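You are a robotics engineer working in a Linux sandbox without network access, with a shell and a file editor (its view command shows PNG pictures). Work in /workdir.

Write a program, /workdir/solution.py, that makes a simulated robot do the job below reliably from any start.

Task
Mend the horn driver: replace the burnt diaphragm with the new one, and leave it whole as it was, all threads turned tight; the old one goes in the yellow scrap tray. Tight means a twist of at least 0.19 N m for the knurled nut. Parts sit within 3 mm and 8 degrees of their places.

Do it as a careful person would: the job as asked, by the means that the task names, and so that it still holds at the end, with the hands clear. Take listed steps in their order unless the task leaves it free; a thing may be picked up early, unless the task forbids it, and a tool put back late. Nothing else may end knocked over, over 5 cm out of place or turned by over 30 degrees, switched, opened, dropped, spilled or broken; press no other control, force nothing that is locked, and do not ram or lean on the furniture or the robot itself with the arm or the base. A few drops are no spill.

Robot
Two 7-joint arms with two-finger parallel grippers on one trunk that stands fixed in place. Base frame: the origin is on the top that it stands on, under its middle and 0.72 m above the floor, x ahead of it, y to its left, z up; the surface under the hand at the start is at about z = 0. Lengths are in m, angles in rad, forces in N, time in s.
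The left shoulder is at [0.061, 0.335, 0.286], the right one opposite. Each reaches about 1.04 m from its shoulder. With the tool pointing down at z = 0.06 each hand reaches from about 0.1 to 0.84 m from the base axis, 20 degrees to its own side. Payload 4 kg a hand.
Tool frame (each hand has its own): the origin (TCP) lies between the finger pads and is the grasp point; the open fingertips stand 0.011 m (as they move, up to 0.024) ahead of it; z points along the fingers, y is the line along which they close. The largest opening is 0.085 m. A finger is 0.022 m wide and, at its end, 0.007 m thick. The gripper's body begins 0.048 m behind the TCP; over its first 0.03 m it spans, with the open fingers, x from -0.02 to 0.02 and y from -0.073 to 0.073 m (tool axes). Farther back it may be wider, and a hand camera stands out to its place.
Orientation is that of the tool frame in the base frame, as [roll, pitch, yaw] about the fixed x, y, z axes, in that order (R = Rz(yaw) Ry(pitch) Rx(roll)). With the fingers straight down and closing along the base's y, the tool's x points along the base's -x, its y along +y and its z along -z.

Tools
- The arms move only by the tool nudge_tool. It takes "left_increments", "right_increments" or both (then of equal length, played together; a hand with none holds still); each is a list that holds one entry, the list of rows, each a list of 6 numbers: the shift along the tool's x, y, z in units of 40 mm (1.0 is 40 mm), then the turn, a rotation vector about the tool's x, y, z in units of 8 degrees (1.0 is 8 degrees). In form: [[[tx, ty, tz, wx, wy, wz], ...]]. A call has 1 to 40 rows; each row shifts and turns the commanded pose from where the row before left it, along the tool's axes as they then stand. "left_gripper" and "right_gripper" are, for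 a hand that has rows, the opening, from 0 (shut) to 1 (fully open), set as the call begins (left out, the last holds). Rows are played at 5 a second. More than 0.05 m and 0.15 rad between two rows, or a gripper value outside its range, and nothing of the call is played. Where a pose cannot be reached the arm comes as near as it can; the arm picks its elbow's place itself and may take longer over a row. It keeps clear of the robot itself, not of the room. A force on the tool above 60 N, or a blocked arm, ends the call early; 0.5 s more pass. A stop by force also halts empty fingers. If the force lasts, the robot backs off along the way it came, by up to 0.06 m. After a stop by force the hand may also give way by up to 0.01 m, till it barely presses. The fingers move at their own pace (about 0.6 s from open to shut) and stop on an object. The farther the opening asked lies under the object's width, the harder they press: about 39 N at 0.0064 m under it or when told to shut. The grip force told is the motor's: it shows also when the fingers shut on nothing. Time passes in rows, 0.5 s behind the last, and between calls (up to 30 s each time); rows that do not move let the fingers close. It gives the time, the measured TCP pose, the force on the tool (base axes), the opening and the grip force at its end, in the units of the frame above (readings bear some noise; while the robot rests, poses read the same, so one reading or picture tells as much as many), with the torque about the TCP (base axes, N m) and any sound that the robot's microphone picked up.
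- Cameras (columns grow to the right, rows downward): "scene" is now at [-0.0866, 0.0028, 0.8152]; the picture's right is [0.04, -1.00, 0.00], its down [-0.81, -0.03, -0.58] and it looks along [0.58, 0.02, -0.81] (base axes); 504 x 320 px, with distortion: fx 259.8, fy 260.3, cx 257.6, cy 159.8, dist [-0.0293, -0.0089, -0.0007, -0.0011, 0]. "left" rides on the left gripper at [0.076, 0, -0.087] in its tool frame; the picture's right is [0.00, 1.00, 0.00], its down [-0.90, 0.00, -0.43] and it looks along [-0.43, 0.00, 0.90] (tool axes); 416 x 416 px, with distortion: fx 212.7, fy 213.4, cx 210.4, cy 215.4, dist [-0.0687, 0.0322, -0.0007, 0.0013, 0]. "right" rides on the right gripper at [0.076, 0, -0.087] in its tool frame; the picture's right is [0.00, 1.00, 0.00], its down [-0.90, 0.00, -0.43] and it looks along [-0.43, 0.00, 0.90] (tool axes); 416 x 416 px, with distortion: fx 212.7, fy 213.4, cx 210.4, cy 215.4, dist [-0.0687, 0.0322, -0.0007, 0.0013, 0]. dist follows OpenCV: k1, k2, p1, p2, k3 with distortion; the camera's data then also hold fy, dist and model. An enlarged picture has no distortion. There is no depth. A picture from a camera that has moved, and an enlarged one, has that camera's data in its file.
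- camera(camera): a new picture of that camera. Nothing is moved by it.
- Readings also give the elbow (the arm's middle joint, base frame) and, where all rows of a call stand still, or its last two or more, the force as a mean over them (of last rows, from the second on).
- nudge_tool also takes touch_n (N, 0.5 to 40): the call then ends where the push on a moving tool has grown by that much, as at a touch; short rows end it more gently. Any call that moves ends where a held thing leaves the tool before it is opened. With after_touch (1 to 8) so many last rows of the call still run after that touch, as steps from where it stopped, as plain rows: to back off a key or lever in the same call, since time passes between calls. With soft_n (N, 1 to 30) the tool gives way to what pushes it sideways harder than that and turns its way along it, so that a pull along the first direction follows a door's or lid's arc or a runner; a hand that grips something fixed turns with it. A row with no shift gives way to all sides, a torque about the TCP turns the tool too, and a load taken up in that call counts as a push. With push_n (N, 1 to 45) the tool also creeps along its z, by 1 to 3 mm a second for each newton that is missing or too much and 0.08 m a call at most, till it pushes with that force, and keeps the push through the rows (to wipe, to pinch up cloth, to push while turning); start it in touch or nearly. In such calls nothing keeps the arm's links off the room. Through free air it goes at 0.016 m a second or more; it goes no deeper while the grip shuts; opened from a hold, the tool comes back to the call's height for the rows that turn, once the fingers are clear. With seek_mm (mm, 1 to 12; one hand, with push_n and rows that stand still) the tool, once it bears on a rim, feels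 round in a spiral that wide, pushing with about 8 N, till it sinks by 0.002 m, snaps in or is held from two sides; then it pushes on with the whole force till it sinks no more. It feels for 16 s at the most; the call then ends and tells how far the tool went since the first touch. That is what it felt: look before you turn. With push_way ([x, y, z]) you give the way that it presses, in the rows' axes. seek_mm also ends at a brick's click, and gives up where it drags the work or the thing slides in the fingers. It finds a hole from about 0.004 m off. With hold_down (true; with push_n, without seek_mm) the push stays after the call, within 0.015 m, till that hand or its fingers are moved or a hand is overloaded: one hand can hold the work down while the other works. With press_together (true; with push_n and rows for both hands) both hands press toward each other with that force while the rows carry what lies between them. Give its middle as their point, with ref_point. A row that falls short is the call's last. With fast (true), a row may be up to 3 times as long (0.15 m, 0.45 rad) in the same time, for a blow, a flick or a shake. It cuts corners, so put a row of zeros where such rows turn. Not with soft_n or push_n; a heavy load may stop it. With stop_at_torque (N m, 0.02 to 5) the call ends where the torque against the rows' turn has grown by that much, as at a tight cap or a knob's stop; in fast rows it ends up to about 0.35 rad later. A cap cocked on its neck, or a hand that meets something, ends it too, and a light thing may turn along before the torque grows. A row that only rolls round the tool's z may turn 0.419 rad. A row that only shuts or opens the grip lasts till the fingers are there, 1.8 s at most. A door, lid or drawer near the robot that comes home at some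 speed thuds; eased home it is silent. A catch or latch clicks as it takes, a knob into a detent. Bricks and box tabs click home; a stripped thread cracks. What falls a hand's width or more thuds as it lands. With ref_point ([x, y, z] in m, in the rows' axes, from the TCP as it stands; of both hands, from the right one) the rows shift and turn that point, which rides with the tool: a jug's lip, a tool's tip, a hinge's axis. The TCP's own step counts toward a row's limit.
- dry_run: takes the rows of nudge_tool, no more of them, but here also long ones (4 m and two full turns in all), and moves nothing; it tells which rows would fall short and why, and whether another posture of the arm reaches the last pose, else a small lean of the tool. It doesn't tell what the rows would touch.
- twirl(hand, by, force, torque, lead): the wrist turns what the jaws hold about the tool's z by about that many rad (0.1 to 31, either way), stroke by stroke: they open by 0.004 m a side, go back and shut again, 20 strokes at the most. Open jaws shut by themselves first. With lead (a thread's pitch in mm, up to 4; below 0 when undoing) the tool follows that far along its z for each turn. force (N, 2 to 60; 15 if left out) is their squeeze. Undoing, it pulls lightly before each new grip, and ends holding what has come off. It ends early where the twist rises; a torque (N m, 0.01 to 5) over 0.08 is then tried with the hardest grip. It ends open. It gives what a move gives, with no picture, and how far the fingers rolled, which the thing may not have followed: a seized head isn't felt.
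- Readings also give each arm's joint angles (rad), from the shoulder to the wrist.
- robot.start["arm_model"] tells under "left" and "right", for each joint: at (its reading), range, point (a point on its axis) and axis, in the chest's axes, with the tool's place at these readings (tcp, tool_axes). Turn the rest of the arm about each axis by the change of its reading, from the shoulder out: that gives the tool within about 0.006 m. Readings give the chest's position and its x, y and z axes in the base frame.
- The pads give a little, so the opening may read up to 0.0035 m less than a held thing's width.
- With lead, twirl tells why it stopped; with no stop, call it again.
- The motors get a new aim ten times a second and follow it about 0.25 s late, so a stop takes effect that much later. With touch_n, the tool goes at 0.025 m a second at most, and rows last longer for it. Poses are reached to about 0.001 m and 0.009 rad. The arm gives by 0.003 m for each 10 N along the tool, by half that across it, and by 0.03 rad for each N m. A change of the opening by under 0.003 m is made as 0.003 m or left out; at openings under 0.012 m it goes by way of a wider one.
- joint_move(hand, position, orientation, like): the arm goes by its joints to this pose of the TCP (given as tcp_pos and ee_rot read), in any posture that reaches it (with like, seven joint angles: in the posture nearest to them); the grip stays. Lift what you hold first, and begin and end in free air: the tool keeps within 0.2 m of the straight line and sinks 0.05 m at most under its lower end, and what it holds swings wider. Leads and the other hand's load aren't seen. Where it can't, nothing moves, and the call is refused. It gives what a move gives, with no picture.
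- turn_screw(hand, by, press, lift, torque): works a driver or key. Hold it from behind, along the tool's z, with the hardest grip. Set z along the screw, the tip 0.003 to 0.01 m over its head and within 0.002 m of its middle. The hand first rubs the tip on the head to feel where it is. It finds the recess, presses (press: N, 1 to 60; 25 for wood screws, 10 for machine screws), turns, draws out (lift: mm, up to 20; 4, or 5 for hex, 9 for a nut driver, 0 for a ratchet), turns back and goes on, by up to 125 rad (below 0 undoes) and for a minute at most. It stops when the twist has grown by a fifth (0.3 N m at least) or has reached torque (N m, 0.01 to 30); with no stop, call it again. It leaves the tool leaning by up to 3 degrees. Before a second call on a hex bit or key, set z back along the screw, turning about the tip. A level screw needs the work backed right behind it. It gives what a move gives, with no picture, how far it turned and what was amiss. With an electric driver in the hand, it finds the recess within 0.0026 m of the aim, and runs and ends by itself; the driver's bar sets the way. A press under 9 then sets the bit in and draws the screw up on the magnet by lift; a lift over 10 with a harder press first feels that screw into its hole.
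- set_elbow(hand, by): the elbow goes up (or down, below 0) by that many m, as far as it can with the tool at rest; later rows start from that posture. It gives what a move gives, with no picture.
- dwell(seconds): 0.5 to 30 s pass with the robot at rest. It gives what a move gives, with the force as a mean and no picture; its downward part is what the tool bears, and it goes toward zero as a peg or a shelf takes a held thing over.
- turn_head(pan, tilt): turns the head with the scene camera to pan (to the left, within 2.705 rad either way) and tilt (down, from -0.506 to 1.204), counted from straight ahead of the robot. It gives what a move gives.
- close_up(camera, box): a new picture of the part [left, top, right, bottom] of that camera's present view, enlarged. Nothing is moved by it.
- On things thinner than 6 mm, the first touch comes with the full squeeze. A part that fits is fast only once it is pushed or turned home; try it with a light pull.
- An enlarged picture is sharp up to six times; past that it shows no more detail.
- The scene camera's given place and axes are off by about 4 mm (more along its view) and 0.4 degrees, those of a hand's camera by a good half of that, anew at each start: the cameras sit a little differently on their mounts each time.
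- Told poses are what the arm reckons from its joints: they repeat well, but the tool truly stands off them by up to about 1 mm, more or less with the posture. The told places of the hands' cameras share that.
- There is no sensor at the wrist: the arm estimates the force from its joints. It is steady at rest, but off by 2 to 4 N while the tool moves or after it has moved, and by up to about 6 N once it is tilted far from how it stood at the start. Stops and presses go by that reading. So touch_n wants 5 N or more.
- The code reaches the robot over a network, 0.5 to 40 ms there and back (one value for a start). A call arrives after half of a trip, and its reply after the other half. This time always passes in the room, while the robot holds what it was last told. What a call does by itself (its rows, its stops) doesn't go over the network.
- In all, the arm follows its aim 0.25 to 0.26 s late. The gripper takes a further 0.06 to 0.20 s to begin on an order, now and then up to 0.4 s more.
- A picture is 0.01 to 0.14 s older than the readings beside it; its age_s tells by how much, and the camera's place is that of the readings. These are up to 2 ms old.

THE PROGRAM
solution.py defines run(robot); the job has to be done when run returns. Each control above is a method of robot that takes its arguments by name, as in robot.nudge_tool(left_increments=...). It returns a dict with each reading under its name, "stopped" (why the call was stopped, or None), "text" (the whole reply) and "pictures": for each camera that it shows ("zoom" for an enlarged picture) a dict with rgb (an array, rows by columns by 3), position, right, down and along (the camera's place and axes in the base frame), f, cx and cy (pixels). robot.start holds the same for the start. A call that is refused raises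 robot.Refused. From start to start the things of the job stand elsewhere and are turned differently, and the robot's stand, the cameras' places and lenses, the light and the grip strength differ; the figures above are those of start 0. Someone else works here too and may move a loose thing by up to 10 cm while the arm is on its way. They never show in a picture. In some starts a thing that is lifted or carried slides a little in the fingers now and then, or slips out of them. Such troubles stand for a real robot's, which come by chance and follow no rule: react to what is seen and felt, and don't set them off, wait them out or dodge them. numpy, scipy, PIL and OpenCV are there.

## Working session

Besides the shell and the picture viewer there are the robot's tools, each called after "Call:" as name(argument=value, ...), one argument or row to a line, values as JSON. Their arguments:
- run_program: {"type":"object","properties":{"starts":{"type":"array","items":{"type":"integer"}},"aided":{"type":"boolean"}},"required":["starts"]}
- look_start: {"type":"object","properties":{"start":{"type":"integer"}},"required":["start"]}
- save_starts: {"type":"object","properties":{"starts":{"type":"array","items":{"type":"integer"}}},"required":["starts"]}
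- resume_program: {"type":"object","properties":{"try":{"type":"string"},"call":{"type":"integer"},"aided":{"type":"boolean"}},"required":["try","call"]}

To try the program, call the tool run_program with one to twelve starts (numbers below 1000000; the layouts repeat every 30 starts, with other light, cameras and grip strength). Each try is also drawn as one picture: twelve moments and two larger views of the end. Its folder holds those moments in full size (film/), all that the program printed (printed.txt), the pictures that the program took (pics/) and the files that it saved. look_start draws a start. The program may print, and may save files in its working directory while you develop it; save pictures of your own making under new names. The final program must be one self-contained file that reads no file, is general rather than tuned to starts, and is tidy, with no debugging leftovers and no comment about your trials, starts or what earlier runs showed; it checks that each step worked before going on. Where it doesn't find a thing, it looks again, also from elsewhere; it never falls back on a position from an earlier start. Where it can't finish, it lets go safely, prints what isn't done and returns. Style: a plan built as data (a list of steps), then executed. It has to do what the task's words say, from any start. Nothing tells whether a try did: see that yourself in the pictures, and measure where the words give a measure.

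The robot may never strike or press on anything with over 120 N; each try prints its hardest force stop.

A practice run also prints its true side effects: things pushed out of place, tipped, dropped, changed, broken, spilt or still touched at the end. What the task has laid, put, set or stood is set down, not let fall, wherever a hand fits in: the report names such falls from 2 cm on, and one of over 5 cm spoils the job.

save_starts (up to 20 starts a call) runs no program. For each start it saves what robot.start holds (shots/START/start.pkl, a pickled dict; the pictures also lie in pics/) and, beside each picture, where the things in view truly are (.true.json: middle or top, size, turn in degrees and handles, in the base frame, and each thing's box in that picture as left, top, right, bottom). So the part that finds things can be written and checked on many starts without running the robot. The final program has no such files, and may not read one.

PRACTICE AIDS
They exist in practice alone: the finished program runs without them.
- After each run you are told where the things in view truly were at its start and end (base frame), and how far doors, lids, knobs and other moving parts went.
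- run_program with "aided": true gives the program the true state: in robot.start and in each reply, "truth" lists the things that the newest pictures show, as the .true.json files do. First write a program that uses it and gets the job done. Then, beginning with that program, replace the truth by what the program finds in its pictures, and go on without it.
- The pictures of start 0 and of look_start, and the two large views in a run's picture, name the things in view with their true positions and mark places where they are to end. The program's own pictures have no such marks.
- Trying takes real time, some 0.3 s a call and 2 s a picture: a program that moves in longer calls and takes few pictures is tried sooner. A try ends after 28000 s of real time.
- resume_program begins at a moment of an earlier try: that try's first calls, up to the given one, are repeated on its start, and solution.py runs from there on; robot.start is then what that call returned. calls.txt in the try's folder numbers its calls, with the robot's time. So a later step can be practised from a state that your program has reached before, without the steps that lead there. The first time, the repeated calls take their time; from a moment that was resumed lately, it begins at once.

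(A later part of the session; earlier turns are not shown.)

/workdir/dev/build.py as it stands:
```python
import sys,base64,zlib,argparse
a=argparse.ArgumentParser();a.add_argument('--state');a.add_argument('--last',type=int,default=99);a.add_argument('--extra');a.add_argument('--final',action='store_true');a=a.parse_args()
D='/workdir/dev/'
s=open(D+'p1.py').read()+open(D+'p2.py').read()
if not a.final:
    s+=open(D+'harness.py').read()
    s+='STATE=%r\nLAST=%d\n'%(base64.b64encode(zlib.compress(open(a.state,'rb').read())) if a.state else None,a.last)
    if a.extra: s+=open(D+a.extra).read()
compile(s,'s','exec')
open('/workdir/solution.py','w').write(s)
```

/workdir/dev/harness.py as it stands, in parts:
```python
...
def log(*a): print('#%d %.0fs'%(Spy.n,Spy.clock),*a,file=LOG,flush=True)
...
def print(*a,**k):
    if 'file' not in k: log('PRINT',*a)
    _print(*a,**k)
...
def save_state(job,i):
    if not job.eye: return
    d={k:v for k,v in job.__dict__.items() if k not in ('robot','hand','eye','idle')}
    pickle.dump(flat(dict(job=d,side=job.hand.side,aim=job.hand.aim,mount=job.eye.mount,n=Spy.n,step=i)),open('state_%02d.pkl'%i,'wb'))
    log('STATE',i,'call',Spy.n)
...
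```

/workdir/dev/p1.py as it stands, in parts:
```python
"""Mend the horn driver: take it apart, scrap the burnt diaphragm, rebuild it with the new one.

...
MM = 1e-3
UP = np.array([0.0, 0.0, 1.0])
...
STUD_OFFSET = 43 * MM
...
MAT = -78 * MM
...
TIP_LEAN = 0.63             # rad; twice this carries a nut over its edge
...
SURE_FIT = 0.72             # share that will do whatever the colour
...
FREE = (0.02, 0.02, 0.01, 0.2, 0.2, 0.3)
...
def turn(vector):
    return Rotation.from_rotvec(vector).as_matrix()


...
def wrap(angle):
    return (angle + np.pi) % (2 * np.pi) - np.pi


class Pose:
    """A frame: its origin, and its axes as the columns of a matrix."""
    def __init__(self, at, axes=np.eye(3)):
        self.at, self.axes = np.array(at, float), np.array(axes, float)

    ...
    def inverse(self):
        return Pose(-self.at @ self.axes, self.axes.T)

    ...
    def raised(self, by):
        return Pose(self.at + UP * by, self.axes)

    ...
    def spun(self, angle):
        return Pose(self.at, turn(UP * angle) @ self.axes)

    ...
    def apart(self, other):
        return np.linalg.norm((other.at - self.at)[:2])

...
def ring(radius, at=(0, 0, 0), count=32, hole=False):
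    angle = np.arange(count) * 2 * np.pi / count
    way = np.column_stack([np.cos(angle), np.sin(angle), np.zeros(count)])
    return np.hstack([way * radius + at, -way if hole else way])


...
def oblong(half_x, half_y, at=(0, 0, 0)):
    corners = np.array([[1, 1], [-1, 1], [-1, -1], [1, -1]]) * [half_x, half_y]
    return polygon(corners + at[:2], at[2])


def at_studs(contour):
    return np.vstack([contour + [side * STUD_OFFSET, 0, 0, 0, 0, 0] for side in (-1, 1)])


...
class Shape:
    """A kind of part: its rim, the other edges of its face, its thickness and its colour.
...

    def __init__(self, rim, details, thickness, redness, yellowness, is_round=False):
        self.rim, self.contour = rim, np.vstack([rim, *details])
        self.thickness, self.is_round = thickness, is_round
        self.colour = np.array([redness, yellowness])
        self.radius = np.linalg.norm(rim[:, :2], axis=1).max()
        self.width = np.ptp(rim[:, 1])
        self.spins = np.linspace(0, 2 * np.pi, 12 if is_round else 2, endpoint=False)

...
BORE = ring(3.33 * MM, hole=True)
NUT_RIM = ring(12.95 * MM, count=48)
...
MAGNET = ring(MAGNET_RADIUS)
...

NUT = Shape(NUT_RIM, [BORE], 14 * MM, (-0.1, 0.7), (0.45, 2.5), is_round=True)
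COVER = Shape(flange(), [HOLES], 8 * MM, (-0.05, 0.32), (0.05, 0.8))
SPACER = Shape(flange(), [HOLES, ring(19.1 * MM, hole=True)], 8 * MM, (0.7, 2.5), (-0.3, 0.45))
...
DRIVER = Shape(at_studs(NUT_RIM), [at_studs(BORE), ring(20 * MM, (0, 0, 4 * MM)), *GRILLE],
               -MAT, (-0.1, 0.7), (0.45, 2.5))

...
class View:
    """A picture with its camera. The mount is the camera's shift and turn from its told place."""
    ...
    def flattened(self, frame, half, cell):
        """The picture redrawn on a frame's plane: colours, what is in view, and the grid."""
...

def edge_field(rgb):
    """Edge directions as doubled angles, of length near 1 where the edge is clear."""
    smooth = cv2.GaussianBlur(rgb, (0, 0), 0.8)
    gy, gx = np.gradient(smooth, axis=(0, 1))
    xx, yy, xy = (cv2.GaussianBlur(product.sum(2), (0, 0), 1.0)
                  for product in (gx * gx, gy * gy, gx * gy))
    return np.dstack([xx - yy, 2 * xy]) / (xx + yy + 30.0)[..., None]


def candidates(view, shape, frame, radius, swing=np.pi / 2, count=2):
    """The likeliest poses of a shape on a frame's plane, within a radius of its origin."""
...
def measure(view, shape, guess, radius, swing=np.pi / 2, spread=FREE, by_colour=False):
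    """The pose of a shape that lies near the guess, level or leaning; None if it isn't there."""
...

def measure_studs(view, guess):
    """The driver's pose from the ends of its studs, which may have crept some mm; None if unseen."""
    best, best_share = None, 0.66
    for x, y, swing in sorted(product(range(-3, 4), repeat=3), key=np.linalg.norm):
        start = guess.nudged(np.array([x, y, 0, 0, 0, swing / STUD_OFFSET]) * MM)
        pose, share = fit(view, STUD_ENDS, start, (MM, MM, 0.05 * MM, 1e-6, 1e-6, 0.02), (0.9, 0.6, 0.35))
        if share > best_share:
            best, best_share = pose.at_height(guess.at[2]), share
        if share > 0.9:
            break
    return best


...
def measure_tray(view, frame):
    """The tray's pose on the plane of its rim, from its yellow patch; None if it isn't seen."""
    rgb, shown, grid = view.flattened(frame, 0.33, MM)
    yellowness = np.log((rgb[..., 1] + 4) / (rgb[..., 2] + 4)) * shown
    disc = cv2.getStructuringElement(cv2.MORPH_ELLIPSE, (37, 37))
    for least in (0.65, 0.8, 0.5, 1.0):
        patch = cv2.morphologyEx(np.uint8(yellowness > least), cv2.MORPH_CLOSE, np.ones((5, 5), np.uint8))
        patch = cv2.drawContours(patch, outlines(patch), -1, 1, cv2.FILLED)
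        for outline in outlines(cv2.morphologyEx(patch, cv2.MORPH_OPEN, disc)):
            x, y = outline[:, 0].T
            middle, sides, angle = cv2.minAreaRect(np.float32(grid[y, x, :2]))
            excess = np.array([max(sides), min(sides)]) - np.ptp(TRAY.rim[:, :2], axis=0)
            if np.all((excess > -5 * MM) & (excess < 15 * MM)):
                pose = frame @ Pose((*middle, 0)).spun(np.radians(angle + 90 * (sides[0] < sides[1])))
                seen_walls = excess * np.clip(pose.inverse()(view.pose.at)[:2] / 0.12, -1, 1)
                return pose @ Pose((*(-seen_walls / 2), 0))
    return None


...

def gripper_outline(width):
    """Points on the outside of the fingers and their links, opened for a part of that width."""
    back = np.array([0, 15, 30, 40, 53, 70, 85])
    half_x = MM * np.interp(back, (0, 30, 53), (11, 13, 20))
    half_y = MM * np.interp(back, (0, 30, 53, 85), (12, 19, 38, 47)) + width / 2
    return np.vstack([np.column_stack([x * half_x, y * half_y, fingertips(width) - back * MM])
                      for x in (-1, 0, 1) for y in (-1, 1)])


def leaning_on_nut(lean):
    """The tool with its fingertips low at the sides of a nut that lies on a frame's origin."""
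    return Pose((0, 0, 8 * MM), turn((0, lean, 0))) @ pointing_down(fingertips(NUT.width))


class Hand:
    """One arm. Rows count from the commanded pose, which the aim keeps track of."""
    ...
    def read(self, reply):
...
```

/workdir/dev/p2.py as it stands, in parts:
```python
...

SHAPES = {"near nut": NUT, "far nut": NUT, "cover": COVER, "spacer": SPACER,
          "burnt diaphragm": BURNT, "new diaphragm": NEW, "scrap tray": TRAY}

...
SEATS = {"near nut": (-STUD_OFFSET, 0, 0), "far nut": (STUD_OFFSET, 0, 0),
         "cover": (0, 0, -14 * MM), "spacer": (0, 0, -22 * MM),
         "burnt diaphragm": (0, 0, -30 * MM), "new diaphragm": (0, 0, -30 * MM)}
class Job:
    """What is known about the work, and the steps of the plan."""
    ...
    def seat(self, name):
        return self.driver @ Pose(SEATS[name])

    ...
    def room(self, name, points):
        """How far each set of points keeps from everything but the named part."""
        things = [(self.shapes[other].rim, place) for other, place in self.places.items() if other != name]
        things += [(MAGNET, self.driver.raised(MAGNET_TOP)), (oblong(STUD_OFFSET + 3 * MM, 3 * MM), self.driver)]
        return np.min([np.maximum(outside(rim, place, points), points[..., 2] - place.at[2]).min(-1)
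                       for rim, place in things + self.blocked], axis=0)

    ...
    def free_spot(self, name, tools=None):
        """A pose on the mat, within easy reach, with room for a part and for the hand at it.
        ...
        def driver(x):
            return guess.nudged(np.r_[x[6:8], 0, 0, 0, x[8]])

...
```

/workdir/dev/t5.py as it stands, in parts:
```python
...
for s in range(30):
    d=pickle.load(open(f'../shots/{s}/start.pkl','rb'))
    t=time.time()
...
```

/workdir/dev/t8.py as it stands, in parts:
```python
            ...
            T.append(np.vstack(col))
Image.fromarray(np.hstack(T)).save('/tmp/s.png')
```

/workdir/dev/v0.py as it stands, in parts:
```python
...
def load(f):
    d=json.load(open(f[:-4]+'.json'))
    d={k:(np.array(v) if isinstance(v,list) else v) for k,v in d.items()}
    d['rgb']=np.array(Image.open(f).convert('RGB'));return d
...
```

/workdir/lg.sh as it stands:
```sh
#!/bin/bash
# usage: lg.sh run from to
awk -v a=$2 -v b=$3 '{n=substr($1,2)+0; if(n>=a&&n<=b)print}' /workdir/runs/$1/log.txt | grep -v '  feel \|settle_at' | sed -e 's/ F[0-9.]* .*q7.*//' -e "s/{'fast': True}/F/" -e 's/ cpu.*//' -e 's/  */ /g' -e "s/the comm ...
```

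```bash
cd /workdir/dev && sed -i "s/('robot','hand','eye','idle')/('robot','hand','eye','shapes')/" harness.py && cat > t7.py <<'E'
import pickle,glob,json,time,sys
exec(open('p1.py').read()+open('p2.py').read())
class Rb: pass
def mk(s):
    T=[json.load(open(f)) for f in glob.glob(f'../shots/{s}/pics/*.true.json')]
    T=sum([t if isinstance(t,list) else t[[k for k in t if isinstance(t[k],list)][0]] for t in T],[])
    g=lambda n:[t for t in T if t['name']==n][0]
    P=lambda n,z:Pose((*g(n)['centre'][:2],z)).spun(np.radians(g(n)['yaw']))
    r=Rb(); r.start=pickle.load(open(f'../shots/{s}/start.pkl','rb'))
    j=Job(r); j.hand=Hand(r,'right'); j.driver=Pose((.23,-.015,.09)).spun(-np.pi/2) if s in (4,11,13,15,24,25,29) else Pose((.515,-.07,.09)); j.mat=oblong(.198,.123,(0,.03,0))
    j.eye=Rb(); j.eye.offset=Pose((.076,0,-.087))
    j.places={n:j.seat(n) for n in SEATS}; j.places['new diaphragm']=P('diaphragm',.02); j.places['scrap tray']=j.driver@Pose((.125,.1075,-.054))
    return j
if __name__=='__main__':
  from PIL import Image
  ims=[]
  for s in map(int,sys.argv[1:]):
    j=mk(s); t=time.time(); tips=[]
    for n in ('near nut','far nut','cover','spacer'):
        try: j.places[n]=j.free_spot(n)
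        except Trouble: print(s,n,'NONE')
        if n=='far nut': tips=[j.free_spot('far nut',[leaning_on_nut(l) for l in (-TIP_LEAN,TIP_LEAN)])]
    im=np.full((220,270,3),255,np.uint8); px=lambda P:np.int32(j.driver.inverse()(P)[:,:2]*[500,-500]+[135,125])
    cv2.polylines(im,[px(j.driver(j.mat[:,:3])),px(j.driver(MAGNET[:,:3]))],True,(0,0,0))
    for n,p in j.places.items(): cv2.polylines(im,[px(p(j.shapes[n].rim[:,:3]))],True,(0,0,255) if 'new' in n else (200,100,0))
    for p in tips:
        cv2.polylines(im,[px(p([(-.2,0,0),(0,0,0),(0,.02,0),(0,-.02,0),(0,0,0),(.2,0,0),(.18,.01,0)]))],False,(255,0,0))
    cv2.putText(im,str(s),(5,15),0,.5,(0,0,0)); ims.append(im)
  print(time.time()-t)
  Image.fromarray(np.vstack([np.hstack(ims[i:i+4]) for i in range(0,len(ims),4)])).save('/tmp/s.png')
E
python3 t7.py 0 2 5 9 17 19 20 23 25 13 29 4; python3 build.py --last 3 --extra x4.py
```

```text
4.567267894744873
```

View /tmp/s.png

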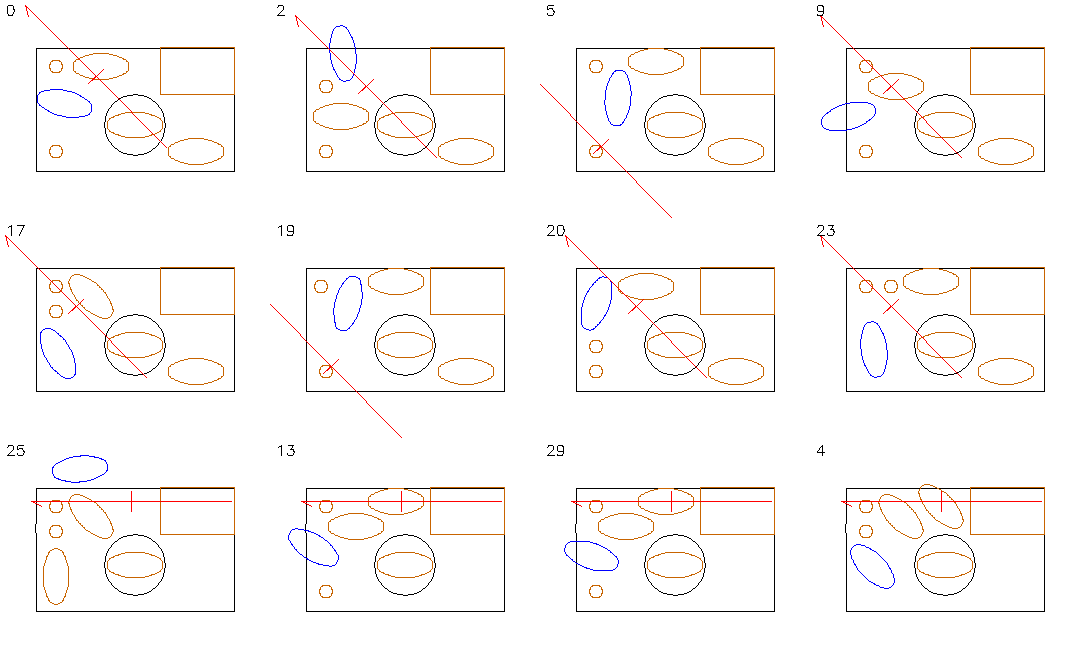

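```bash
cd /workdir/dev && python3 - <<'E'
s=open('p1.py').read()
a=s.index('def gripper_outline');b=s.index('    return np.vstack([np.column_stack([x * half_x')
s=s[:a]+'''def gripper_outline(width):
    """Points on the outside of the fingers, their links and the body, opened for a part of that width."""
    back = np.array([0, 15, 30, 40, 53, 70, 85, 100, 115, 130])
    half_x = MM * np.interp(back, (0, 30, 53, 85, 100, 130), (11, 13, 20, 22, 38, 42))
    half_y = MM * np.interp(back, (0, 30, 53, 85, 130), (12, 19, 38, 47, 30)) + width / 2
'''+s[b:]
s=s.replace("for x in (-1, 0, 1) for y in (-1, 1)])","for x in (-1, 0, 1) for y in (-1, -0.4, 0.4, 1)])")
open('p1.py','w').write(s)
s=open('p2.py').read()
s=s.replace("(oblong(STUD_OFFSET + 3 * MM, 3 * MM), self.driver)]","(COVER.rim, self.driver.raised(5 * MM))]")
open('p2.py','w').write(s)
E
python3 t7.py 0 2 5 9 17 19 20 23 25 13 29 4; python3 build.py --last 3 --extra x4.py
```

```text
13.91464376449585
```

View /tmp/s.png

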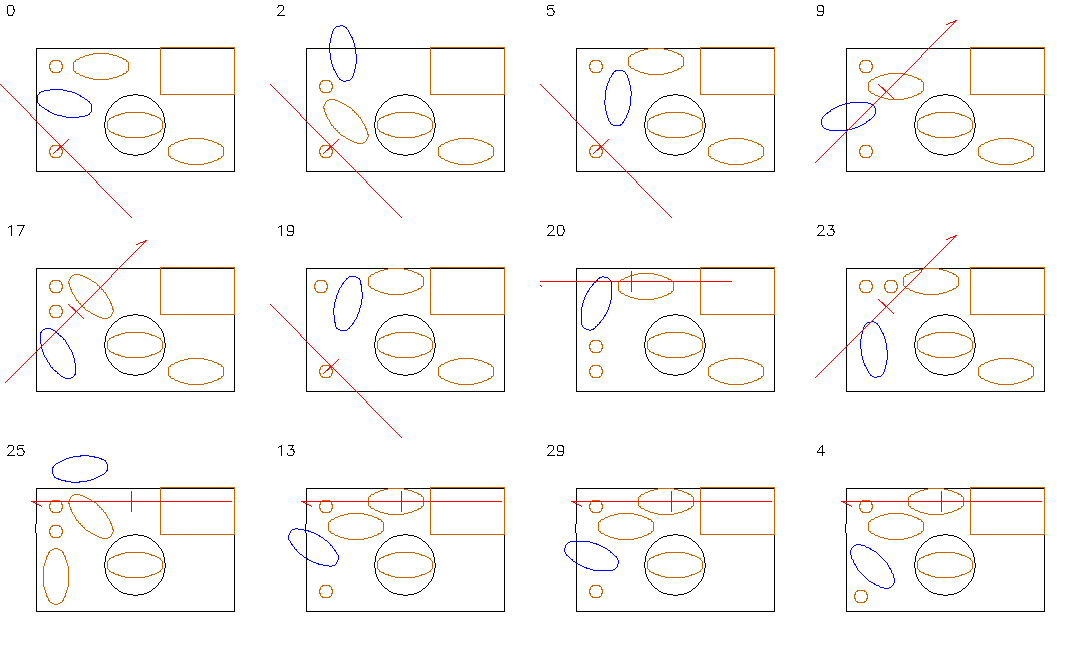

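Call:
run_program(
  starts=[25,0,9,20],
  aided=true,
)

```text
start 25: the program ran to its end; ended at 191 s after 116 calls; force stops 0; side effects: none; picture: runs/019_start25/film.png
truly, at the start (base frame, m): diaphragm middle [0.422, 0.095, 0.013], turned -84.0 degrees; fibre spacer middle [0.23, -0.015, 0.064], turned -90.0 degrees; driver cover middle [0.23, -0.015, 0.081], turned -90.0 degrees; knurled nut middle [0.23, 0.028, 0.083], turned -90.0 degrees; knurled nut middle [0.23, -0.058, 0.083], turned -90.0 degrees; burnt diaphragm middle [0.23, -0.015, 0.059], turned -90.0 degrees; yellow scrap tray top [0.338, -0.14, 0.016], turned -90.0 degrees; driver leaflet middle [0.582, -0.028, 0.133], turned -90.0 degrees; teal t-shirt middle [0.462, 0.362, 0.026], its own corners (two of the hem, then the upper outer ends) [[0.568, 0.31, 0.002], [0.474, 0.405, 0.002], [0.471, 0.374, 0.006], [0.506, 0.273, 0.001]], the middle of its top edge [0.396, 0.377, 0.004], 22% lying open; yellow duster middle [0.401, -0.411, 0.017], its own corners [[0.402, -0.505, 0.001], [0.387, -0.399, 0.001], [0.468, -0.315, 0.001], [0.467, -0.492, 0.001]], 30% lying open; scrap tray middle [0.338, -0.14, 0.024], turned -90.0 degrees; driver magnet middle [0.23, -0.015, 0.051], turned -90.0 degrees; driver job board middle [0.26, -0.015, 0.006], turned -90.0 degrees
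truly, at the end (base frame, m): diaphragm middle [0.423, 0.095, 0.013], turned -84.0 degrees; fibre spacer middle [0.23, -0.015, 0.064], turned -90.0 degrees; driver cover middle [0.23, -0.015, 0.081], turned -90.0 degrees; knurled nut middle [0.23, 0.028, 0.083], turned -90.0 degrees; knurled nut middle [0.346, 0.132, 0.019], turned 154.0 degrees; burnt diaphragm middle [0.23, -0.015, 0.059], turned -90.0 degrees; yellow scrap tray top [0.338, -0.14, 0.016], turned -90.0 degrees; driver job board middle [0.26, -0.015, 0.006], turned -90.0 degrees; driver magnet middle [0.23, -0.015, 0.051], turned -90.0 degrees; driver leaflet middle [0.582, -0.028, 0.133], turned -90.0 degrees; scrap tray middle [0.338, -0.14, 0.024], turned -90.0 degrees; teal t-shirt middle [0.462, 0.362, 0.026], its own corners (two of the hem, then the upper outer ends) [[0.568, 0.31, 0.002], [0.474, 0.405, 0.002], [0.471, 0.374, 0.006], [0.506, 0.273, 0.001]], the middle of its top edge [0.396, 0.377, 0.004], 22% lying open
eback (most recent call last):
  File "solution.py", line 1238, in run
    if 'extra' in globals(): extra(job,robot)
                             ~~~~~^^^^^^^^^^^
  File "solution.py", line 1262, in extra
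    job.take(name,job.locate(name)); job.set_down(spot)
                                     ~~~~~~~~~~~~^^^^^^
  File "solution.py", line 826, in set_down
    self.travel(tool.raised(30 * MM), rest=1)
    ~~~~~~~~~~~^^^^^^^^^^^^^^^^^^^^^^^^^^^^^^
  File "solution.py", line 610, in travel
    self.check_grip()
    ~~~~~~~~~~~~~~~^^
  File "solution.py", line 770, in check_grip
    raise Trouble(f"the {self.held} is not in the fingers")
<run_path>.Trouble: the near nut is not in the fingers

start 0: the program ran to its end; ended at 264 s after 167 calls; force stops 0; side effects: none; picture: runs/019_start0/film.png
truly, at the start (base frame, m): diaphragm middle [0.374, -0.027, 0.019], turned -13.0 degrees; fibre spacer middle [0.515, -0.07, 0.064], turned 0.0 degrees; driver cover middle [0.515, -0.07, 0.081], turned 0.0 degrees; knurled nut middle [0.472, -0.07, 0.083], turned 0.0 degrees; knurled nut middle [0.558, -0.07, 0.083], turned 0.0 degrees; burnt diaphragm middle [0.515, -0.07, 0.059], turned 0.0 degrees; yellow scrap tray top [0.64, 0.038, 0.016], turned 0.0 degrees; driver leaflet middle [0.521, 0.269, 0.133], turned -7.0 degrees; driver magnet middle [0.515, -0.07, 0.051], turned 0.0 degrees; driver job board middle [0.515, -0.04, 0.006], turned 0.0 degrees; scrap tray middle [0.64, 0.038, 0.024], turned 0.0 degrees; teal t-shirt middle [0.138, 0.162, 0.026], its own corners (two of the hem, then the upper outer ends) [[0.19, 0.268, 0.002], [0.095, 0.174, 0.002], [0.126, 0.171, 0.006], [0.227, 0.206, 0.001]], the middle of its top edge [0.123, 0.096, 0.004], 22% lying open
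truly, at the end (base frame, m): diaphragm middle [0.374, -0.027, 0.019], turned -13.0 degrees; fibre spacer middle [0.515, -0.071, 0.064], turned 0.0 degrees; driver cover middle [0.515, -0.071, 0.081], turned 0.0 degrees; knurled nut middle [0.372, -0.119, 0.019], turned 13.0 degrees; knurled nut middle [0.558, -0.07, 0.083], turned 0.0 degrees; burnt diaphragm middle [0.515, -0.071, 0.059], turned 0.0 degrees; yellow scrap tray top [0.64, 0.038, 0.016], turned 0.0 degrees; driver magnet middle [0.515, -0.071, 0.051], turned 0.0 degrees; driver job board middle [0.515, -0.04, 0.006], turned 0.0 degrees; scrap tray middle [0.64, 0.038, 0.024], turned 0.0 degrees; teal t-shirt middle [0.138, 0.162, 0.026], its own corners (two of the hem, then the upper outer ends) [[0.19, 0.268, 0.002], [0.095, 0.174, 0.002], [0.126, 0.171, 0.006], [0.227, 0.206, 0.001]], the middle of its top edge [0.123, 0.096, 0.004], 22% lying open; driver leaflet middle [0.521, 0.269, 0.133], turned -7.0 degrees
Traceback (most recent call last):
  File "solution.py", line 1238, in run
    if 'extra' in globals(): extra(job,robot)
                             ~~~~~^^^^^^^^^^^
  File "solution.py", line 1265, in extra
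    job.tip_over(floor); floor=floor@Pose((d*MM,0,0))
    ~~~~~~~~~~~~^^^^^^^
  File "solution.py", line 867, in tip_over
    self.travel(before.raised(32 * MM), gap=NUT.width + 2 * RELEASE)
    ~~~~~~~~~~~^^^^^^^^^^^^^^^^^^^^^^^^^^^^^^^^^^^^^^^^^^^^^^^^^^^^^
  File "solution.py", line 611, in travel
    raise Trouble("the hand did not get where it was sent")
<run_path>.Trouble: the hand did not get where it was sent

start 9: the program ran to its end; ended at 319 s after 186 calls; force stops 0; side effects: none; picture: runs/019_start9/film.png
truly, at the start (base frame, m): diaphragm middle [0.322, -0.053, 0.019], turned 16.0 degrees; fibre spacer middle [0.515, -0.07, 0.064], turned 0.0 degrees; driver cover middle [0.515, -0.07, 0.081], turned 0.0 degrees; knurled nut middle [0.472, -0.07, 0.083], turned 0.0 degrees; knurled nut middle [0.558, -0.07, 0.083], turned 0.0 degrees; burnt diaphragm middle [0.515, -0.07, 0.059], turned 0.0 degrees; yellow scrap tray top [0.64, 0.038, 0.016], turned 0.0 degrees; driver leaflet middle [0.542, 0.26, 0.133], turned -4.0 degrees; driver magnet middle [0.515, -0.07, 0.051], turned 0.0 degrees; driver job board middle [0.515, -0.04, 0.006], turned 0.0 degrees; scrap tray middle [0.64, 0.038, 0.024], turned 0.0 degrees; teal t-shirt middle [0.138, 0.162, 0.026], its own corners (two of the hem, then the upper outer ends) [[0.19, 0.268, 0.002], [0.095, 0.174, 0.002], [0.126, 0.171, 0.006], [0.227, 0.206, 0.001]], the middle of its top edge [0.123, 0.096, 0.004], 22% lying open
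truly, at the end (base frame, m): diaphragm middle [0.321, -0.052, 0.019], turned 15.0 degrees; fibre spacer middle [0.515, -0.07, 0.064], turned 0.0 degrees; driver cover middle [0.515, -0.07, 0.081], turned 0.0 degrees; knurled nut middle [0.377, -0.02, 0.021], turned 89.0 degrees; knurled nut middle [0.558, -0.07, 0.083], turned 0.0 degrees; burnt diaphragm middle [0.515, -0.07, 0.059], turned 0.0 degrees; yellow scrap tray top [0.64, 0.038, 0.016], turned 0.0 degrees; driver magnet middle [0.515, -0.07, 0.051], turned 0.0 degrees; driver job board middle [0.515, -0.04, 0.006], turned 0.0 degrees; teal t-shirt middle [0.138, 0.162, 0.026], its own corners (two of the hem, then the upper outer ends) [[0.19, 0.268, 0.002], [0.095, 0.174, 0.002], [0.126, 0.171, 0.006], [0.227, 0.206, 0.001]], the middle of its top edge [0.123, 0.096, 0.004], 22% lying open; scrap tray middle [0.64, 0.038, 0.024], turned 0.0 degrees; driver leaflet middle [0.542, 0.26, 0.133], turned -4.0 degrees
finished; real 508

start 20: the program ran to its end; ended at 299 s after 193 calls; force stops 0; side effects: none; picture: runs/019_start20/film.png
truly, at the start (base frame, m): diaphragm middle [0.358, 0.013, 0.019], turned 69.0 degrees; fibre spacer middle [0.515, -0.07, 0.064], turned 0.0 degrees; driver cover middle [0.515, -0.07, 0.081], turned 0.0 degrees; knurled nut middle [0.472, -0.07, 0.083], turned 0.0 degrees; knurled nut middle [0.558, -0.07, 0.083], turned 0.0 degrees; burnt diaphragm middle [0.515, -0.07, 0.059], turned 0.0 degrees; yellow scrap tray top [0.64, 0.038, 0.016], turned 0.0 degrees; driver leaflet middle [0.531, 0.262, 0.133], turned 3.0 degrees; driver magnet middle [0.515, -0.07, 0.051], turned 0.0 degrees; driver job board middle [0.515, -0.04,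 0.006], turned 0.0 degrees; scrap tray middle [0.64, 0.038, 0.024], turned 0.0 degrees; teal t-shirt middle [0.138, 0.162, 0.026], its own corners (two of the hem, then the upper outer ends) [[0.19, 0.268, 0.002], [0.095, 0.174, 0.002], [0.126, 0.171, 0.006], [0.227, 0.206, 0.001]], the middle of its top edge [0.123, 0.096, 0.004], 22% lying open
truly, at the end (base frame, m): diaphragm middle [0.354, 0.015, 0.019], turned 69.0 degrees; fibre spacer middle [0.515, -0.071, 0.064], turned 0.0 degrees; driver cover middle [0.515, -0.071, 0.081], turned 0.0 degrees; knurled nut middle [0.347, -0.097, 0.019], turned 62.0 degrees; knurled nut middle [0.558, -0.07, 0.083], turned 0.0 degrees; burnt diaphragm middle [0.515, -0.071, 0.059], turned 0.0 degrees; yellow scrap tray top [0.64, 0.038, 0.016], turned 0.0 degrees; driver magnet middle [0.515, -0.071, 0.051], turned 0.0 degrees; driver job board middle [0.515, -0.04, 0.006], turned 0.0 degrees; teal t-shirt middle [0.138, 0.162, 0.026], its own corners (two of the hem, then the upper outer ends) [[0.19, 0.268, 0.002], [0.095, 0.174, 0.002], [0.126, 0.171, 0.006], [0.227, 0.206, 0.001]], the middle of its top edge [0.123, 0.096, 0.004], 22% lying open; scrap tray middle [0.64, 0.038, 0.024], turned 0.0 degrees; driver leaflet middle [0.531, 0.262, 0.133], turned 3.0 degrees
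finished; real 499
```

```bash
cd /workdir; for r in runs/019_*; do echo $r; grep "TRUTH\|PRINT\|heard" $r/log.txt | cut -c1-150; done
```

```text
runs/019_start0
#143 221s TRUTH S [([0.369, -0.114, 0.025], 44.0, 90)] (368.5 -115.7 11.7 y-45.0 t0.0,-0.0)
#159 247s TRUTH D [([0.373, -0.121, 0.019], 13.0, 180)] (374.1 -121.4 11.7 y-45.0 t0.0,-0.0)
#167 264s PRINT Traceback (most recent call last):
runs/019_start20
#144 222s TRUTH S [([0.362, -0.112, 0.025], 43.0, 90)] (361.4 -110.4 11.8 y135.0 t-0.0,0.0)
#160 246s TRUTH D [([0.358, -0.107, 0.019], 6.0, 180)] (355.8 -104.7 11.8 y135.0 t-0.0,0.0)
#183 284s TRUTH U [([0.347, -0.097, 0.019], 62.0, 0)] (346.6 -95.6 11.8 y135.0 t-0.0,0.0)
#186 286s TRUTH [([0.358, 0.013, 0.019], 69.0, 0)]
#193 299s TRUTH [([0.354, 0.015, 0.019], 69.0, 0)] [-18.66   7.2    0.  ]
#193 299s PRINT finished; real 499
runs/019_start25
#115 191s   ! ['heard: thud', 'stopped in row 4 (right hand): the held thing left the tool; the commanded pose is now the measured one']
#116 191s PRINT eback (most recent call last):
runs/019_start9
#137 228s TRUTH S [([0.392, -0.008, 0.025], 135.0, 90)] (389.7 -7.1 11.9 y-135.0 t-0.0,-0.0)
#153 259s TRUTH D [([0.386, -0.012, 0.019], -175.0, 180)] (384.0 -12.8 11.9 y-135.0 t-0.0,-0.0)
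#176 304s TRUTH U [([0.377, -0.02, 0.021], 90.0, 12)] (374.8 -22.0 11.9 y-135.0 t-0.0,-0.0)
#179 306s TRUTH [([0.322, -0.053, 0.019], 16.0, 0)]
#186 319s TRUTH [([0.321, -0.052, 0.019], 15.0, 0)] [-5.35 19.27 -0.  ]
#186 319s PRINT finished; real 508
```

```bash
cd /workdir; sed -i "s/-e 's\/ F\[0-9.\]\* .\*q7.\*\/\/'/-e 's\/\] *\\\\[[^]]*\] F[0-9.]* .*q7\/] q7\/'/" lg.sh; cat lg.sh | tail -1; ./lg.sh 019_start0 160 167 170 | grep play;  ./lg.sh 019_start9 167 176 170 | grep play; ./lg.sh 019_start20 187 191 170 | grep play;  ./lg.sh 019_start9 180 184 170 | grep play; cd dev; python3 - <<'E'
import pickle,numpy as np,cv2
from PIL import Image
rows=[]
for s in (0,9,20):
    R=pickle.load(open(f'../runs/019_start{s}/rec.pkl','rb'))
    ims=[R[0][2][i]['rgb'] for i in (1,2,3,4)]+[R[1][2][3]['rgb'],R[-1][2][3]['rgb']]
    rows.append(np.hstack([cv2.resize(np.uint8(i),(240,240),interpolation=cv2.INTER_AREA) for i in ims]))
Image.fromarray(np.vstack(rows)).save('/tmp/s.png')
E
```

```text
awk -v a=$2 -v b=$3 '{n=substr($1,2)+0; if(n>=a&&n<=b)print}' /workdir/runs/$1/log.txt | grep -v '  feel \|settle_at' | sed -e 's/] *\[[^]]*] F[0-9.]* .*q7/] q7/' -e "s/{'fast': True}/F/" -e 's/ cpu.*//' -e 's/  */ /g' -e "s/the commanded pose.*//" -e 's/\[ /[/g' | cut -c1-${4:-200}
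#160 252s play 15 35.9 F True (364.2 -111.3 71.1 y-44.8 t23.8,-24.1) gap35.5 [0.6 -0.9 3.2] q7 -1.44 [-0.01 0.01 0.52]
#161 254s play 9 None {'touch_n': 7.0} True (364.7 -111.6 39.0 y-44.8 t23.7,-24.0) gap35.5 [-1.5 -0.4 1.4] q7 -1.45 [0. 0.03 0.5 ]
#162 255s play 1 17.9 True (364.6 -111.6 39.1 y-44.8 t23.7,-24.0) gap25.9 [-0.3 -1.2 1.5] q7 -1.45 [0. 0.03 0.5 ]
#163 257s play 12 None False (370.3 -117.7 56.4 y-44.9 t10.2,-10.0) gap17.9 [-0.6 1.2 2.3] q7 -1.10 [0.13 -0.07 0.61]
#164 259s play 9 None {'touch_n': 7.0} False (381.0 -127.4 46.0 y-44.8 t-14.9,14.9) gap17.9 [-1.9 2.2 3. ] q7 -0.46 [0.3 -0.2 0.6]
#165 260s play 1 30.9 True (381.0 -127.4 45.9 y-44.8 t-14.9,14.9) gap31.2 [-2. 2.5 3.3] q7 -0.46 [0.3 -0.2 0.6]
#166 261s play 2 None True (380.0 -127.2 73.4 y-44.8 t-14.8,14.9) gap31.2 [-0.4 -0.1 -1. ] q7 -0.51 [0.28 -0.21 0.62]
#167 264s play 10 35.9 F True (365.5 -112.6 68.9 y-44.8 t29.2,-29.3) gap36.0 [-0.3 0.3 2.1] q7 -1.98 [-0. 0.02 0.52]
#167 292s play 3 None True (370.1 -25.5 71.4 y-135.1 t23.9,24.0) gap31.2 [1.4 -1.1 -0.9] q7 -1.14 [0.07 0.02 0.52]
#168 297s play 22 85.0 F True (515.2 -68.8 328.9 y90.2 t-0.3,-0.2) gap85.2 [1. -0.4 0.2] q7 1.18 [0.23 -0.19 0.65]
#171 300s play 11 85.0 F True (350.5 -21.1 107.1 y-1.1 t-0.1,0.0) gap85.2 [-0.1 1. -0.4] q7 -0.32 [0.13 -0.09 0.63]
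#173 302s play 8 85.0 F True (357.8 -39.0 107.7 y44.9 t0.1,0.0) gap85.2 [0.6 -1.3 0.7] q7 0.39 [0.16 -0.13 0.64]
#175 304s play 7 85.0 F True (374.6 -47.1 107.9 y89.0 t-0.1,-0.1) gap85.2 [-0.3 0.3 1. ] q7 0.80 [0.23 -0.2 0.65]
#187 290s play 12 55.5 F True (358.7 12.8 59.3 y-21.0 t-0.0,0.2) gap55.4 [0.5 0.5 1.3] q7 -0.81 [0.18 -0.08 0.61]
#188 293s play 15 None {'touch_n': 7.0} False (358.7 13.6 40.1 y-21.0 t-0.1,0.1) gap55.4 [1.5 1.5 1.8] q7 -0.80 [0.18 -0.07 0.6 ]
#189 295s play 6 None True (339.3 21.1 40.0 y-20.9 t0.0,0.1) gap55.8 [3.6 0.6 7. ] q7 -0.83 [0.17 -0.07 0.6 ]
#190 296s play 2 None True (339.4 19.9 67.8 y-21.0 t-0.0,0.2) gap55.4 [3.4 -0.3 0.8] q7 -0.86 [0.16 -0.09 0.61]
#191 299s play 12 85.0 F True (349.4 -9.9 101.8 y68.9 t0.0,-0.1) gap85.0 [2.9 1.1 1.9] q7 0.44 [0.2 -0.16 0.64]
#180 310s play 12 55.5 F True (322.6 -52.6 58.2 y-74.7 t0.2,-0.1) gap55.3 [0.8 -1.1 1.1] q7 -1.11 [0.07 -0.01 0.55]
#181 313s play 14 None {'touch_n': 7.0} False (323.2 -53.0 40.0 y-74.6 t-0.1,-0.0) gap55.3 [1. -1.9 0.5] q7 -1.06 [0.08 0. 0.54]
#182 315s play 6 None True (317.7 -33.6 39.8 y-74.7 t0.1,-0.1) gap55.6 [1.1 -4. 4.7] q7 -1.13 [0.07 0.01 0.54]
#183 316s play 2 None True (317.3 -33.4 67.6 y-74.5 t-0.2,-0.1) gap55.3 [0.2 -0.2 -1.8] q7 -1.19 [0.06 -0.01 0.56]
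#184 319s play 12 85.0 F True (299.0 -60.0 101.2 y15.5 t-0.1,-0.1) gap85.2 [1.1 -0.6 -0.5] q7 0.08 [0.09 -0.11 0.64]
```

View /tmp/s.png

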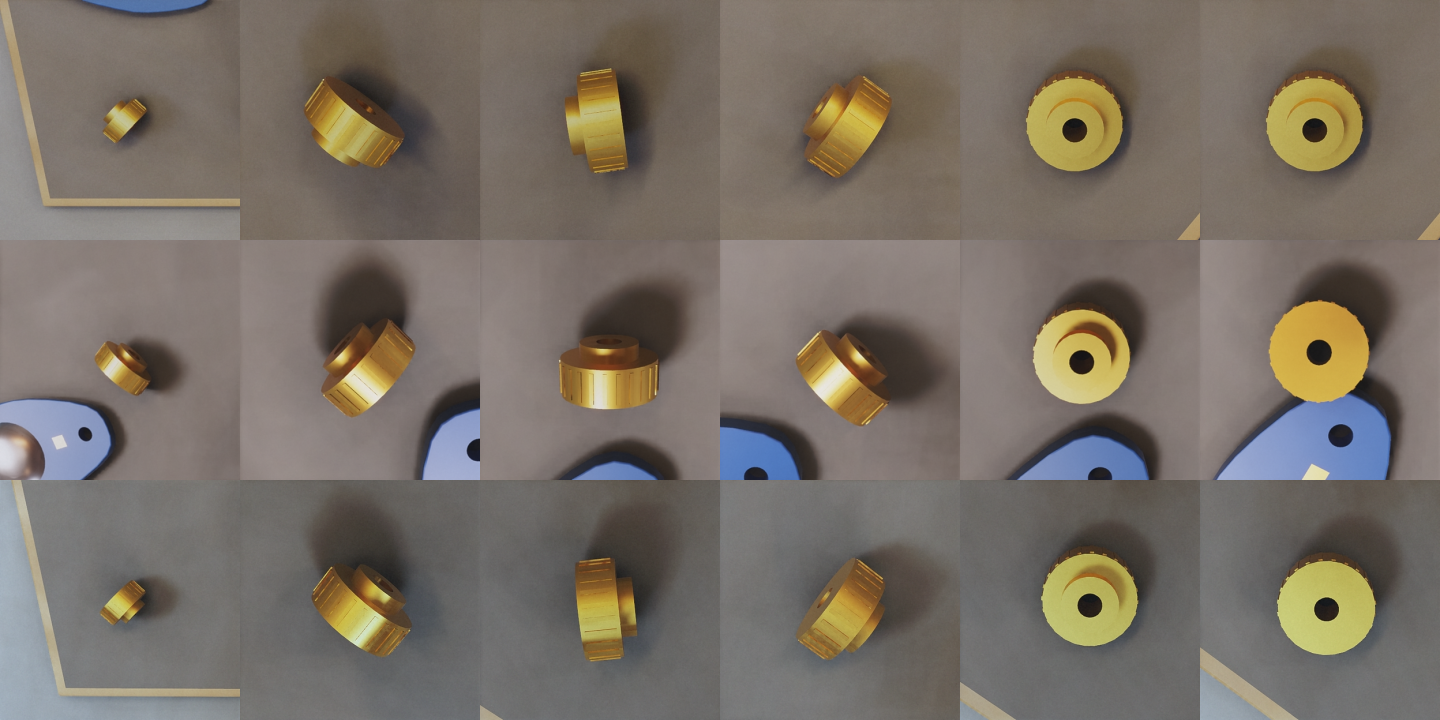

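```bash
cd /workdir/dev && python3 - <<'E'
s=open('p1.py').read()
s=s.replace('''def at_studs(contour):''','''def drum(radius, start, end):
    """The two rims of a cylinder along x, as plain points."""
    return np.vstack([ring(radius, (0, 0, x))[:, 2::-1] for x in (start, end)])


def at_studs(contour):''')
s=s.replace('''NUT = Shape(NUT_RIM, [BORE], 14 * MM, (-0.1, 0.7), (0.45, 2.5), is_round=True)
''','''BRASS = ((-0.1, 0.7), (0.45, 2.5))
NUT = Shape(NUT_RIM, [BORE], 14 * MM, *BRASS, is_round=True)
UPTURNED_NUT = Shape(NUT_RIM - [0, 0, 4.5 * MM, 0, 0, 0], [ring(7.7 * MM), BORE], 14 * MM, *BRASS, is_round=True)
ROLLED_NUT = Shape(oblong(7 * MM, NUT.radius, (2.25 * MM, 0, 0)), [], NUT.width, *BRASS)   # collar towards x
''').replace('''               -MAT, (-0.1, 0.7), (0.45, 2.5))''','''               -MAT, *BRASS)''')
s=s.replace('''def measure_studs(''','''def measure_rolled_nut(view, floor, radius):
    """The pose of a nut on its side on a frame's plane, and how well it covers the brassy patch there."""
    cell, margin, frame = 0.5 * MM, 42, floor.raised(NUT.radius)
    rgb, shown, grid = view.flattened(frame, radius + (margin + 1) * cell, cell)
    brass = np.float32(shown & (yellowness(rgb) > np.median(yellowness(rgb)) + 0.35))
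    window = np.ones((2 * margin + 1, 2 * margin + 1), np.float32)
    around = cv2.matchTemplate(brass, window, cv2.TM_CCORR)
    sight = frame.inverse()(view.pose.at)
    options = []
    for angle in np.arange(0, 2 * np.pi, 0.07):
        figure = np.zeros_like(window)
        for part in (drum(NUT.radius, -4.75 * MM, 4.75 * MM), drum(7.7 * MM, 0, 9.25 * MM)):
            points = part @ turn(UP * angle).T
            cells = (points - points[:, 2:] * sight / sight[2])[:, :2] / cell + margin
            cv2.fillConvexPoly(figure, cv2.convexHull(np.int32(np.rint(cells))), 1.0)
        shared = cv2.matchTemplate(brass, figure, cv2.TM_CCORR)
        _, share, _, (x, y) = cv2.minMaxLoc(shared / (figure.sum() + around - shared))
        options.append((frame @ Pose(grid[y + margin, x + margin]).spun(angle).raised(NUT.radius), share))
    return max(options, key=lambda option: option[1])


def measure_loose_nut(view, guess, radius, floor):
    """The pose of a nut and its shape as it lies: upright, upturned or on its side. No pose if unseen."""
    pose, share = measure_rolled_nut(view, floor, radius)
    options = [(share, pose, ROLLED_NUT) if share > SURE_FIT else (0.0, None, NUT)]
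    for shape in (NUT, UPTURNED_NUT):
        pose = measure(view, shape, guess, radius)
        if pose:
            options.append((fit(view, shape.contour, pose, FREE, (0.35,))[1], pose, shape))
    return max(options, key=lambda option: option[0])[1:]


def measure_studs(''')
s=s.replace('''def edge_field(rgb):''','''def yellowness(rgb):
    return np.log((rgb[..., 1] + 4) / (rgb[..., 2] + 4))


def edge_field(rgb):''')
s=s.replace('''    yellowness = np.log((rgb[..., 1] + 4) / (rgb[..., 2] + 4)) * shown
''','''    yellow = yellowness(rgb) * shown
''').replace("np.uint8(yellowness > least)","np.uint8(yellow > least)")
s=s.replace("def __init__(self, rim, details, thickness, redness, yellowness, is_round=False):","def __init__(self, rim, details, thickness, red, yellow, is_round=False):").replace("np.array([redness, yellowness])","np.array([red, yellow])")
open('p1.py','w').write(s)
E
cat > t9.py <<'E'
import pickle,glob,json,time
exec(open('p1.py').read()+open('p2.py').read())
_fit=fit;SH=[]
def fit(*a):
    r=_fit(*a)
    if len(a)==5: SH.append('%.2f'%r[1])
    return r
N={id(NUT):'U',id(UPTURNED_NUT):'D',id(ROLLED_NUT):'S'}
for s in (0,9,20):
    for tag,T,raw,mount,drv,fl in pickle.load(open(f'../runs/019_start{s}/rec.pkl','rb')):
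        drv,fl=Pose(*drv[1:]),Pose(*fl[1:]); c=np.array(T[0]['centre']); out=[]
        C=candidates(View(raw[0],mount),NUT,drv.raised(MAT+14*MM),.3,count=8); rank=[i for i,p in enumerate(C) if p.apart(fl)<.012]
        for r in raw[1:]:
            v=View(r,mount); SH.clear(); f=Pose(fl.at+[.003,.002,0]); p,sh=measure_loose_nut(v,f.raised(14*MM),15*MM,f)
            out.append('%s %.2f%s'%(N[id(sh)],measure_rolled_nut(v,f,15*MM)[1],'/'+'/'.join(SH))+(' (%.0f %.0f z%.0f y%.0f t%.0f)'%(*(p.at-c)[:2]*1000,p.at[2]*1000,np.degrees(wrap(p.yaw-fl.yaw)),np.degrees(p.tilt)) if p else ' None'))
        print(s,tag,rank,len(C),' | '.join(out))
E
python3 t9.py
```

```text
0 S [1] 8 U 0.72/ None | S 0.74/ (0 -0 z38 y177 t0) | S 0.88/ (1 -1 z38 y177 t0) | S 0.90/ (2 -2 z38 y-179 t0)
0 D [0] 8 D 0.80/0.65/0.85 (-1 -0 z24 y51 t2) | D 0.75/0.66/0.87 (-0 0 z26 y35 t1) | D 0.73/0.66/0.89 (0 0 z27 y40 t2) | D 0.73/0.64/0.96 (0 0 z26 y49 t2)
9 S [3] 8 S 0.76/ (-3 -1 z38 y179 t0) | S 0.77/ (-3 -2 z38 y-177 t0) | S 0.79/ (-3 -2 z38 y179 t0) | S 0.76/ (-2 -2 z38 y179 t0)
9 D [1] 8 D 0.28/0.84 (1 2 z28 y142 t2) | D 0.31/0.83 (0 1 z26 y141 t2) | D 0.81/0.66/0.89 (0 1 z27 y144 t1) | D 0.75/0.70/0.88 (-0 1 z25 y130 t1)
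9 U [0] 8 U 0.77/0.97/0.71 (2 3 z29 y129 t12) | U 0.72/0.97/0.60 (2 2 z29 y134 t13) | U 0.71/0.96 (1 2 z29 y134 t12) | U 0.73/0.97/0.67 (1 2 z29 y135 t12)
20 S [1] 8 S 0.92/ (-2 2 z38 y178 t0) | S 0.79/ (-3 3 z38 y178 t0) | S 0.95/ (-2 2 z38 y178 t0) | S 0.84/ (-1 1 z38 y-178 t0)
20 D [1] 8 D 0.82/0.65/0.86 (-1 0 z23 y-141 t2) | S 0.84/0.65/0.83 (2 0 z38 y-138 t0) | D 0.75/0.68/0.87 (-1 1 z25 y-143 t2) | D 0.76/0.65/0.94 (0 0 z25 y-142 t1)
20 U [1] 8 U 0.77/0.96 (2 1 z29 y-135 t0) | U 0.71/0.99/0.59 (1 0 z27 y-135 t0) | U 0.75/0.99/0.58 (1 0 z27 y-135 t0) | U 0.74/0.99/0.54 (0 0 z27 y-135 t0)
```

```bash
cd /workdir/dev && cat > t10.py <<'E'
import pickle
from PIL import Image
exec(open('p1.py').read()+open('p2.py').read())
cols=[]
for s in (0,9,20):
    tag,T,raw,mount,drv,fl=pickle.load(open(f'../runs/019_start{s}/rec.pkl','rb'))[0]
    fl=Pose(*fl[1:])
    for r in raw[1:4]:
        rgb,shown,grid=View(r,mount).flattened(fl.raised(.013),.036,.0005); y=yellowness(rgb); y-=np.median(y)
        cols.append(np.vstack([np.uint8(rgb),cv2.applyColorMap(np.uint8(np.clip(y/1.5,0,1)*255),cv2.COLORMAP_JET)[...,::-1]]))
Image.fromarray(np.hstack(cols)).save('/tmp/s.png')
E
python3 t10.py
```

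```text
(no output)
```

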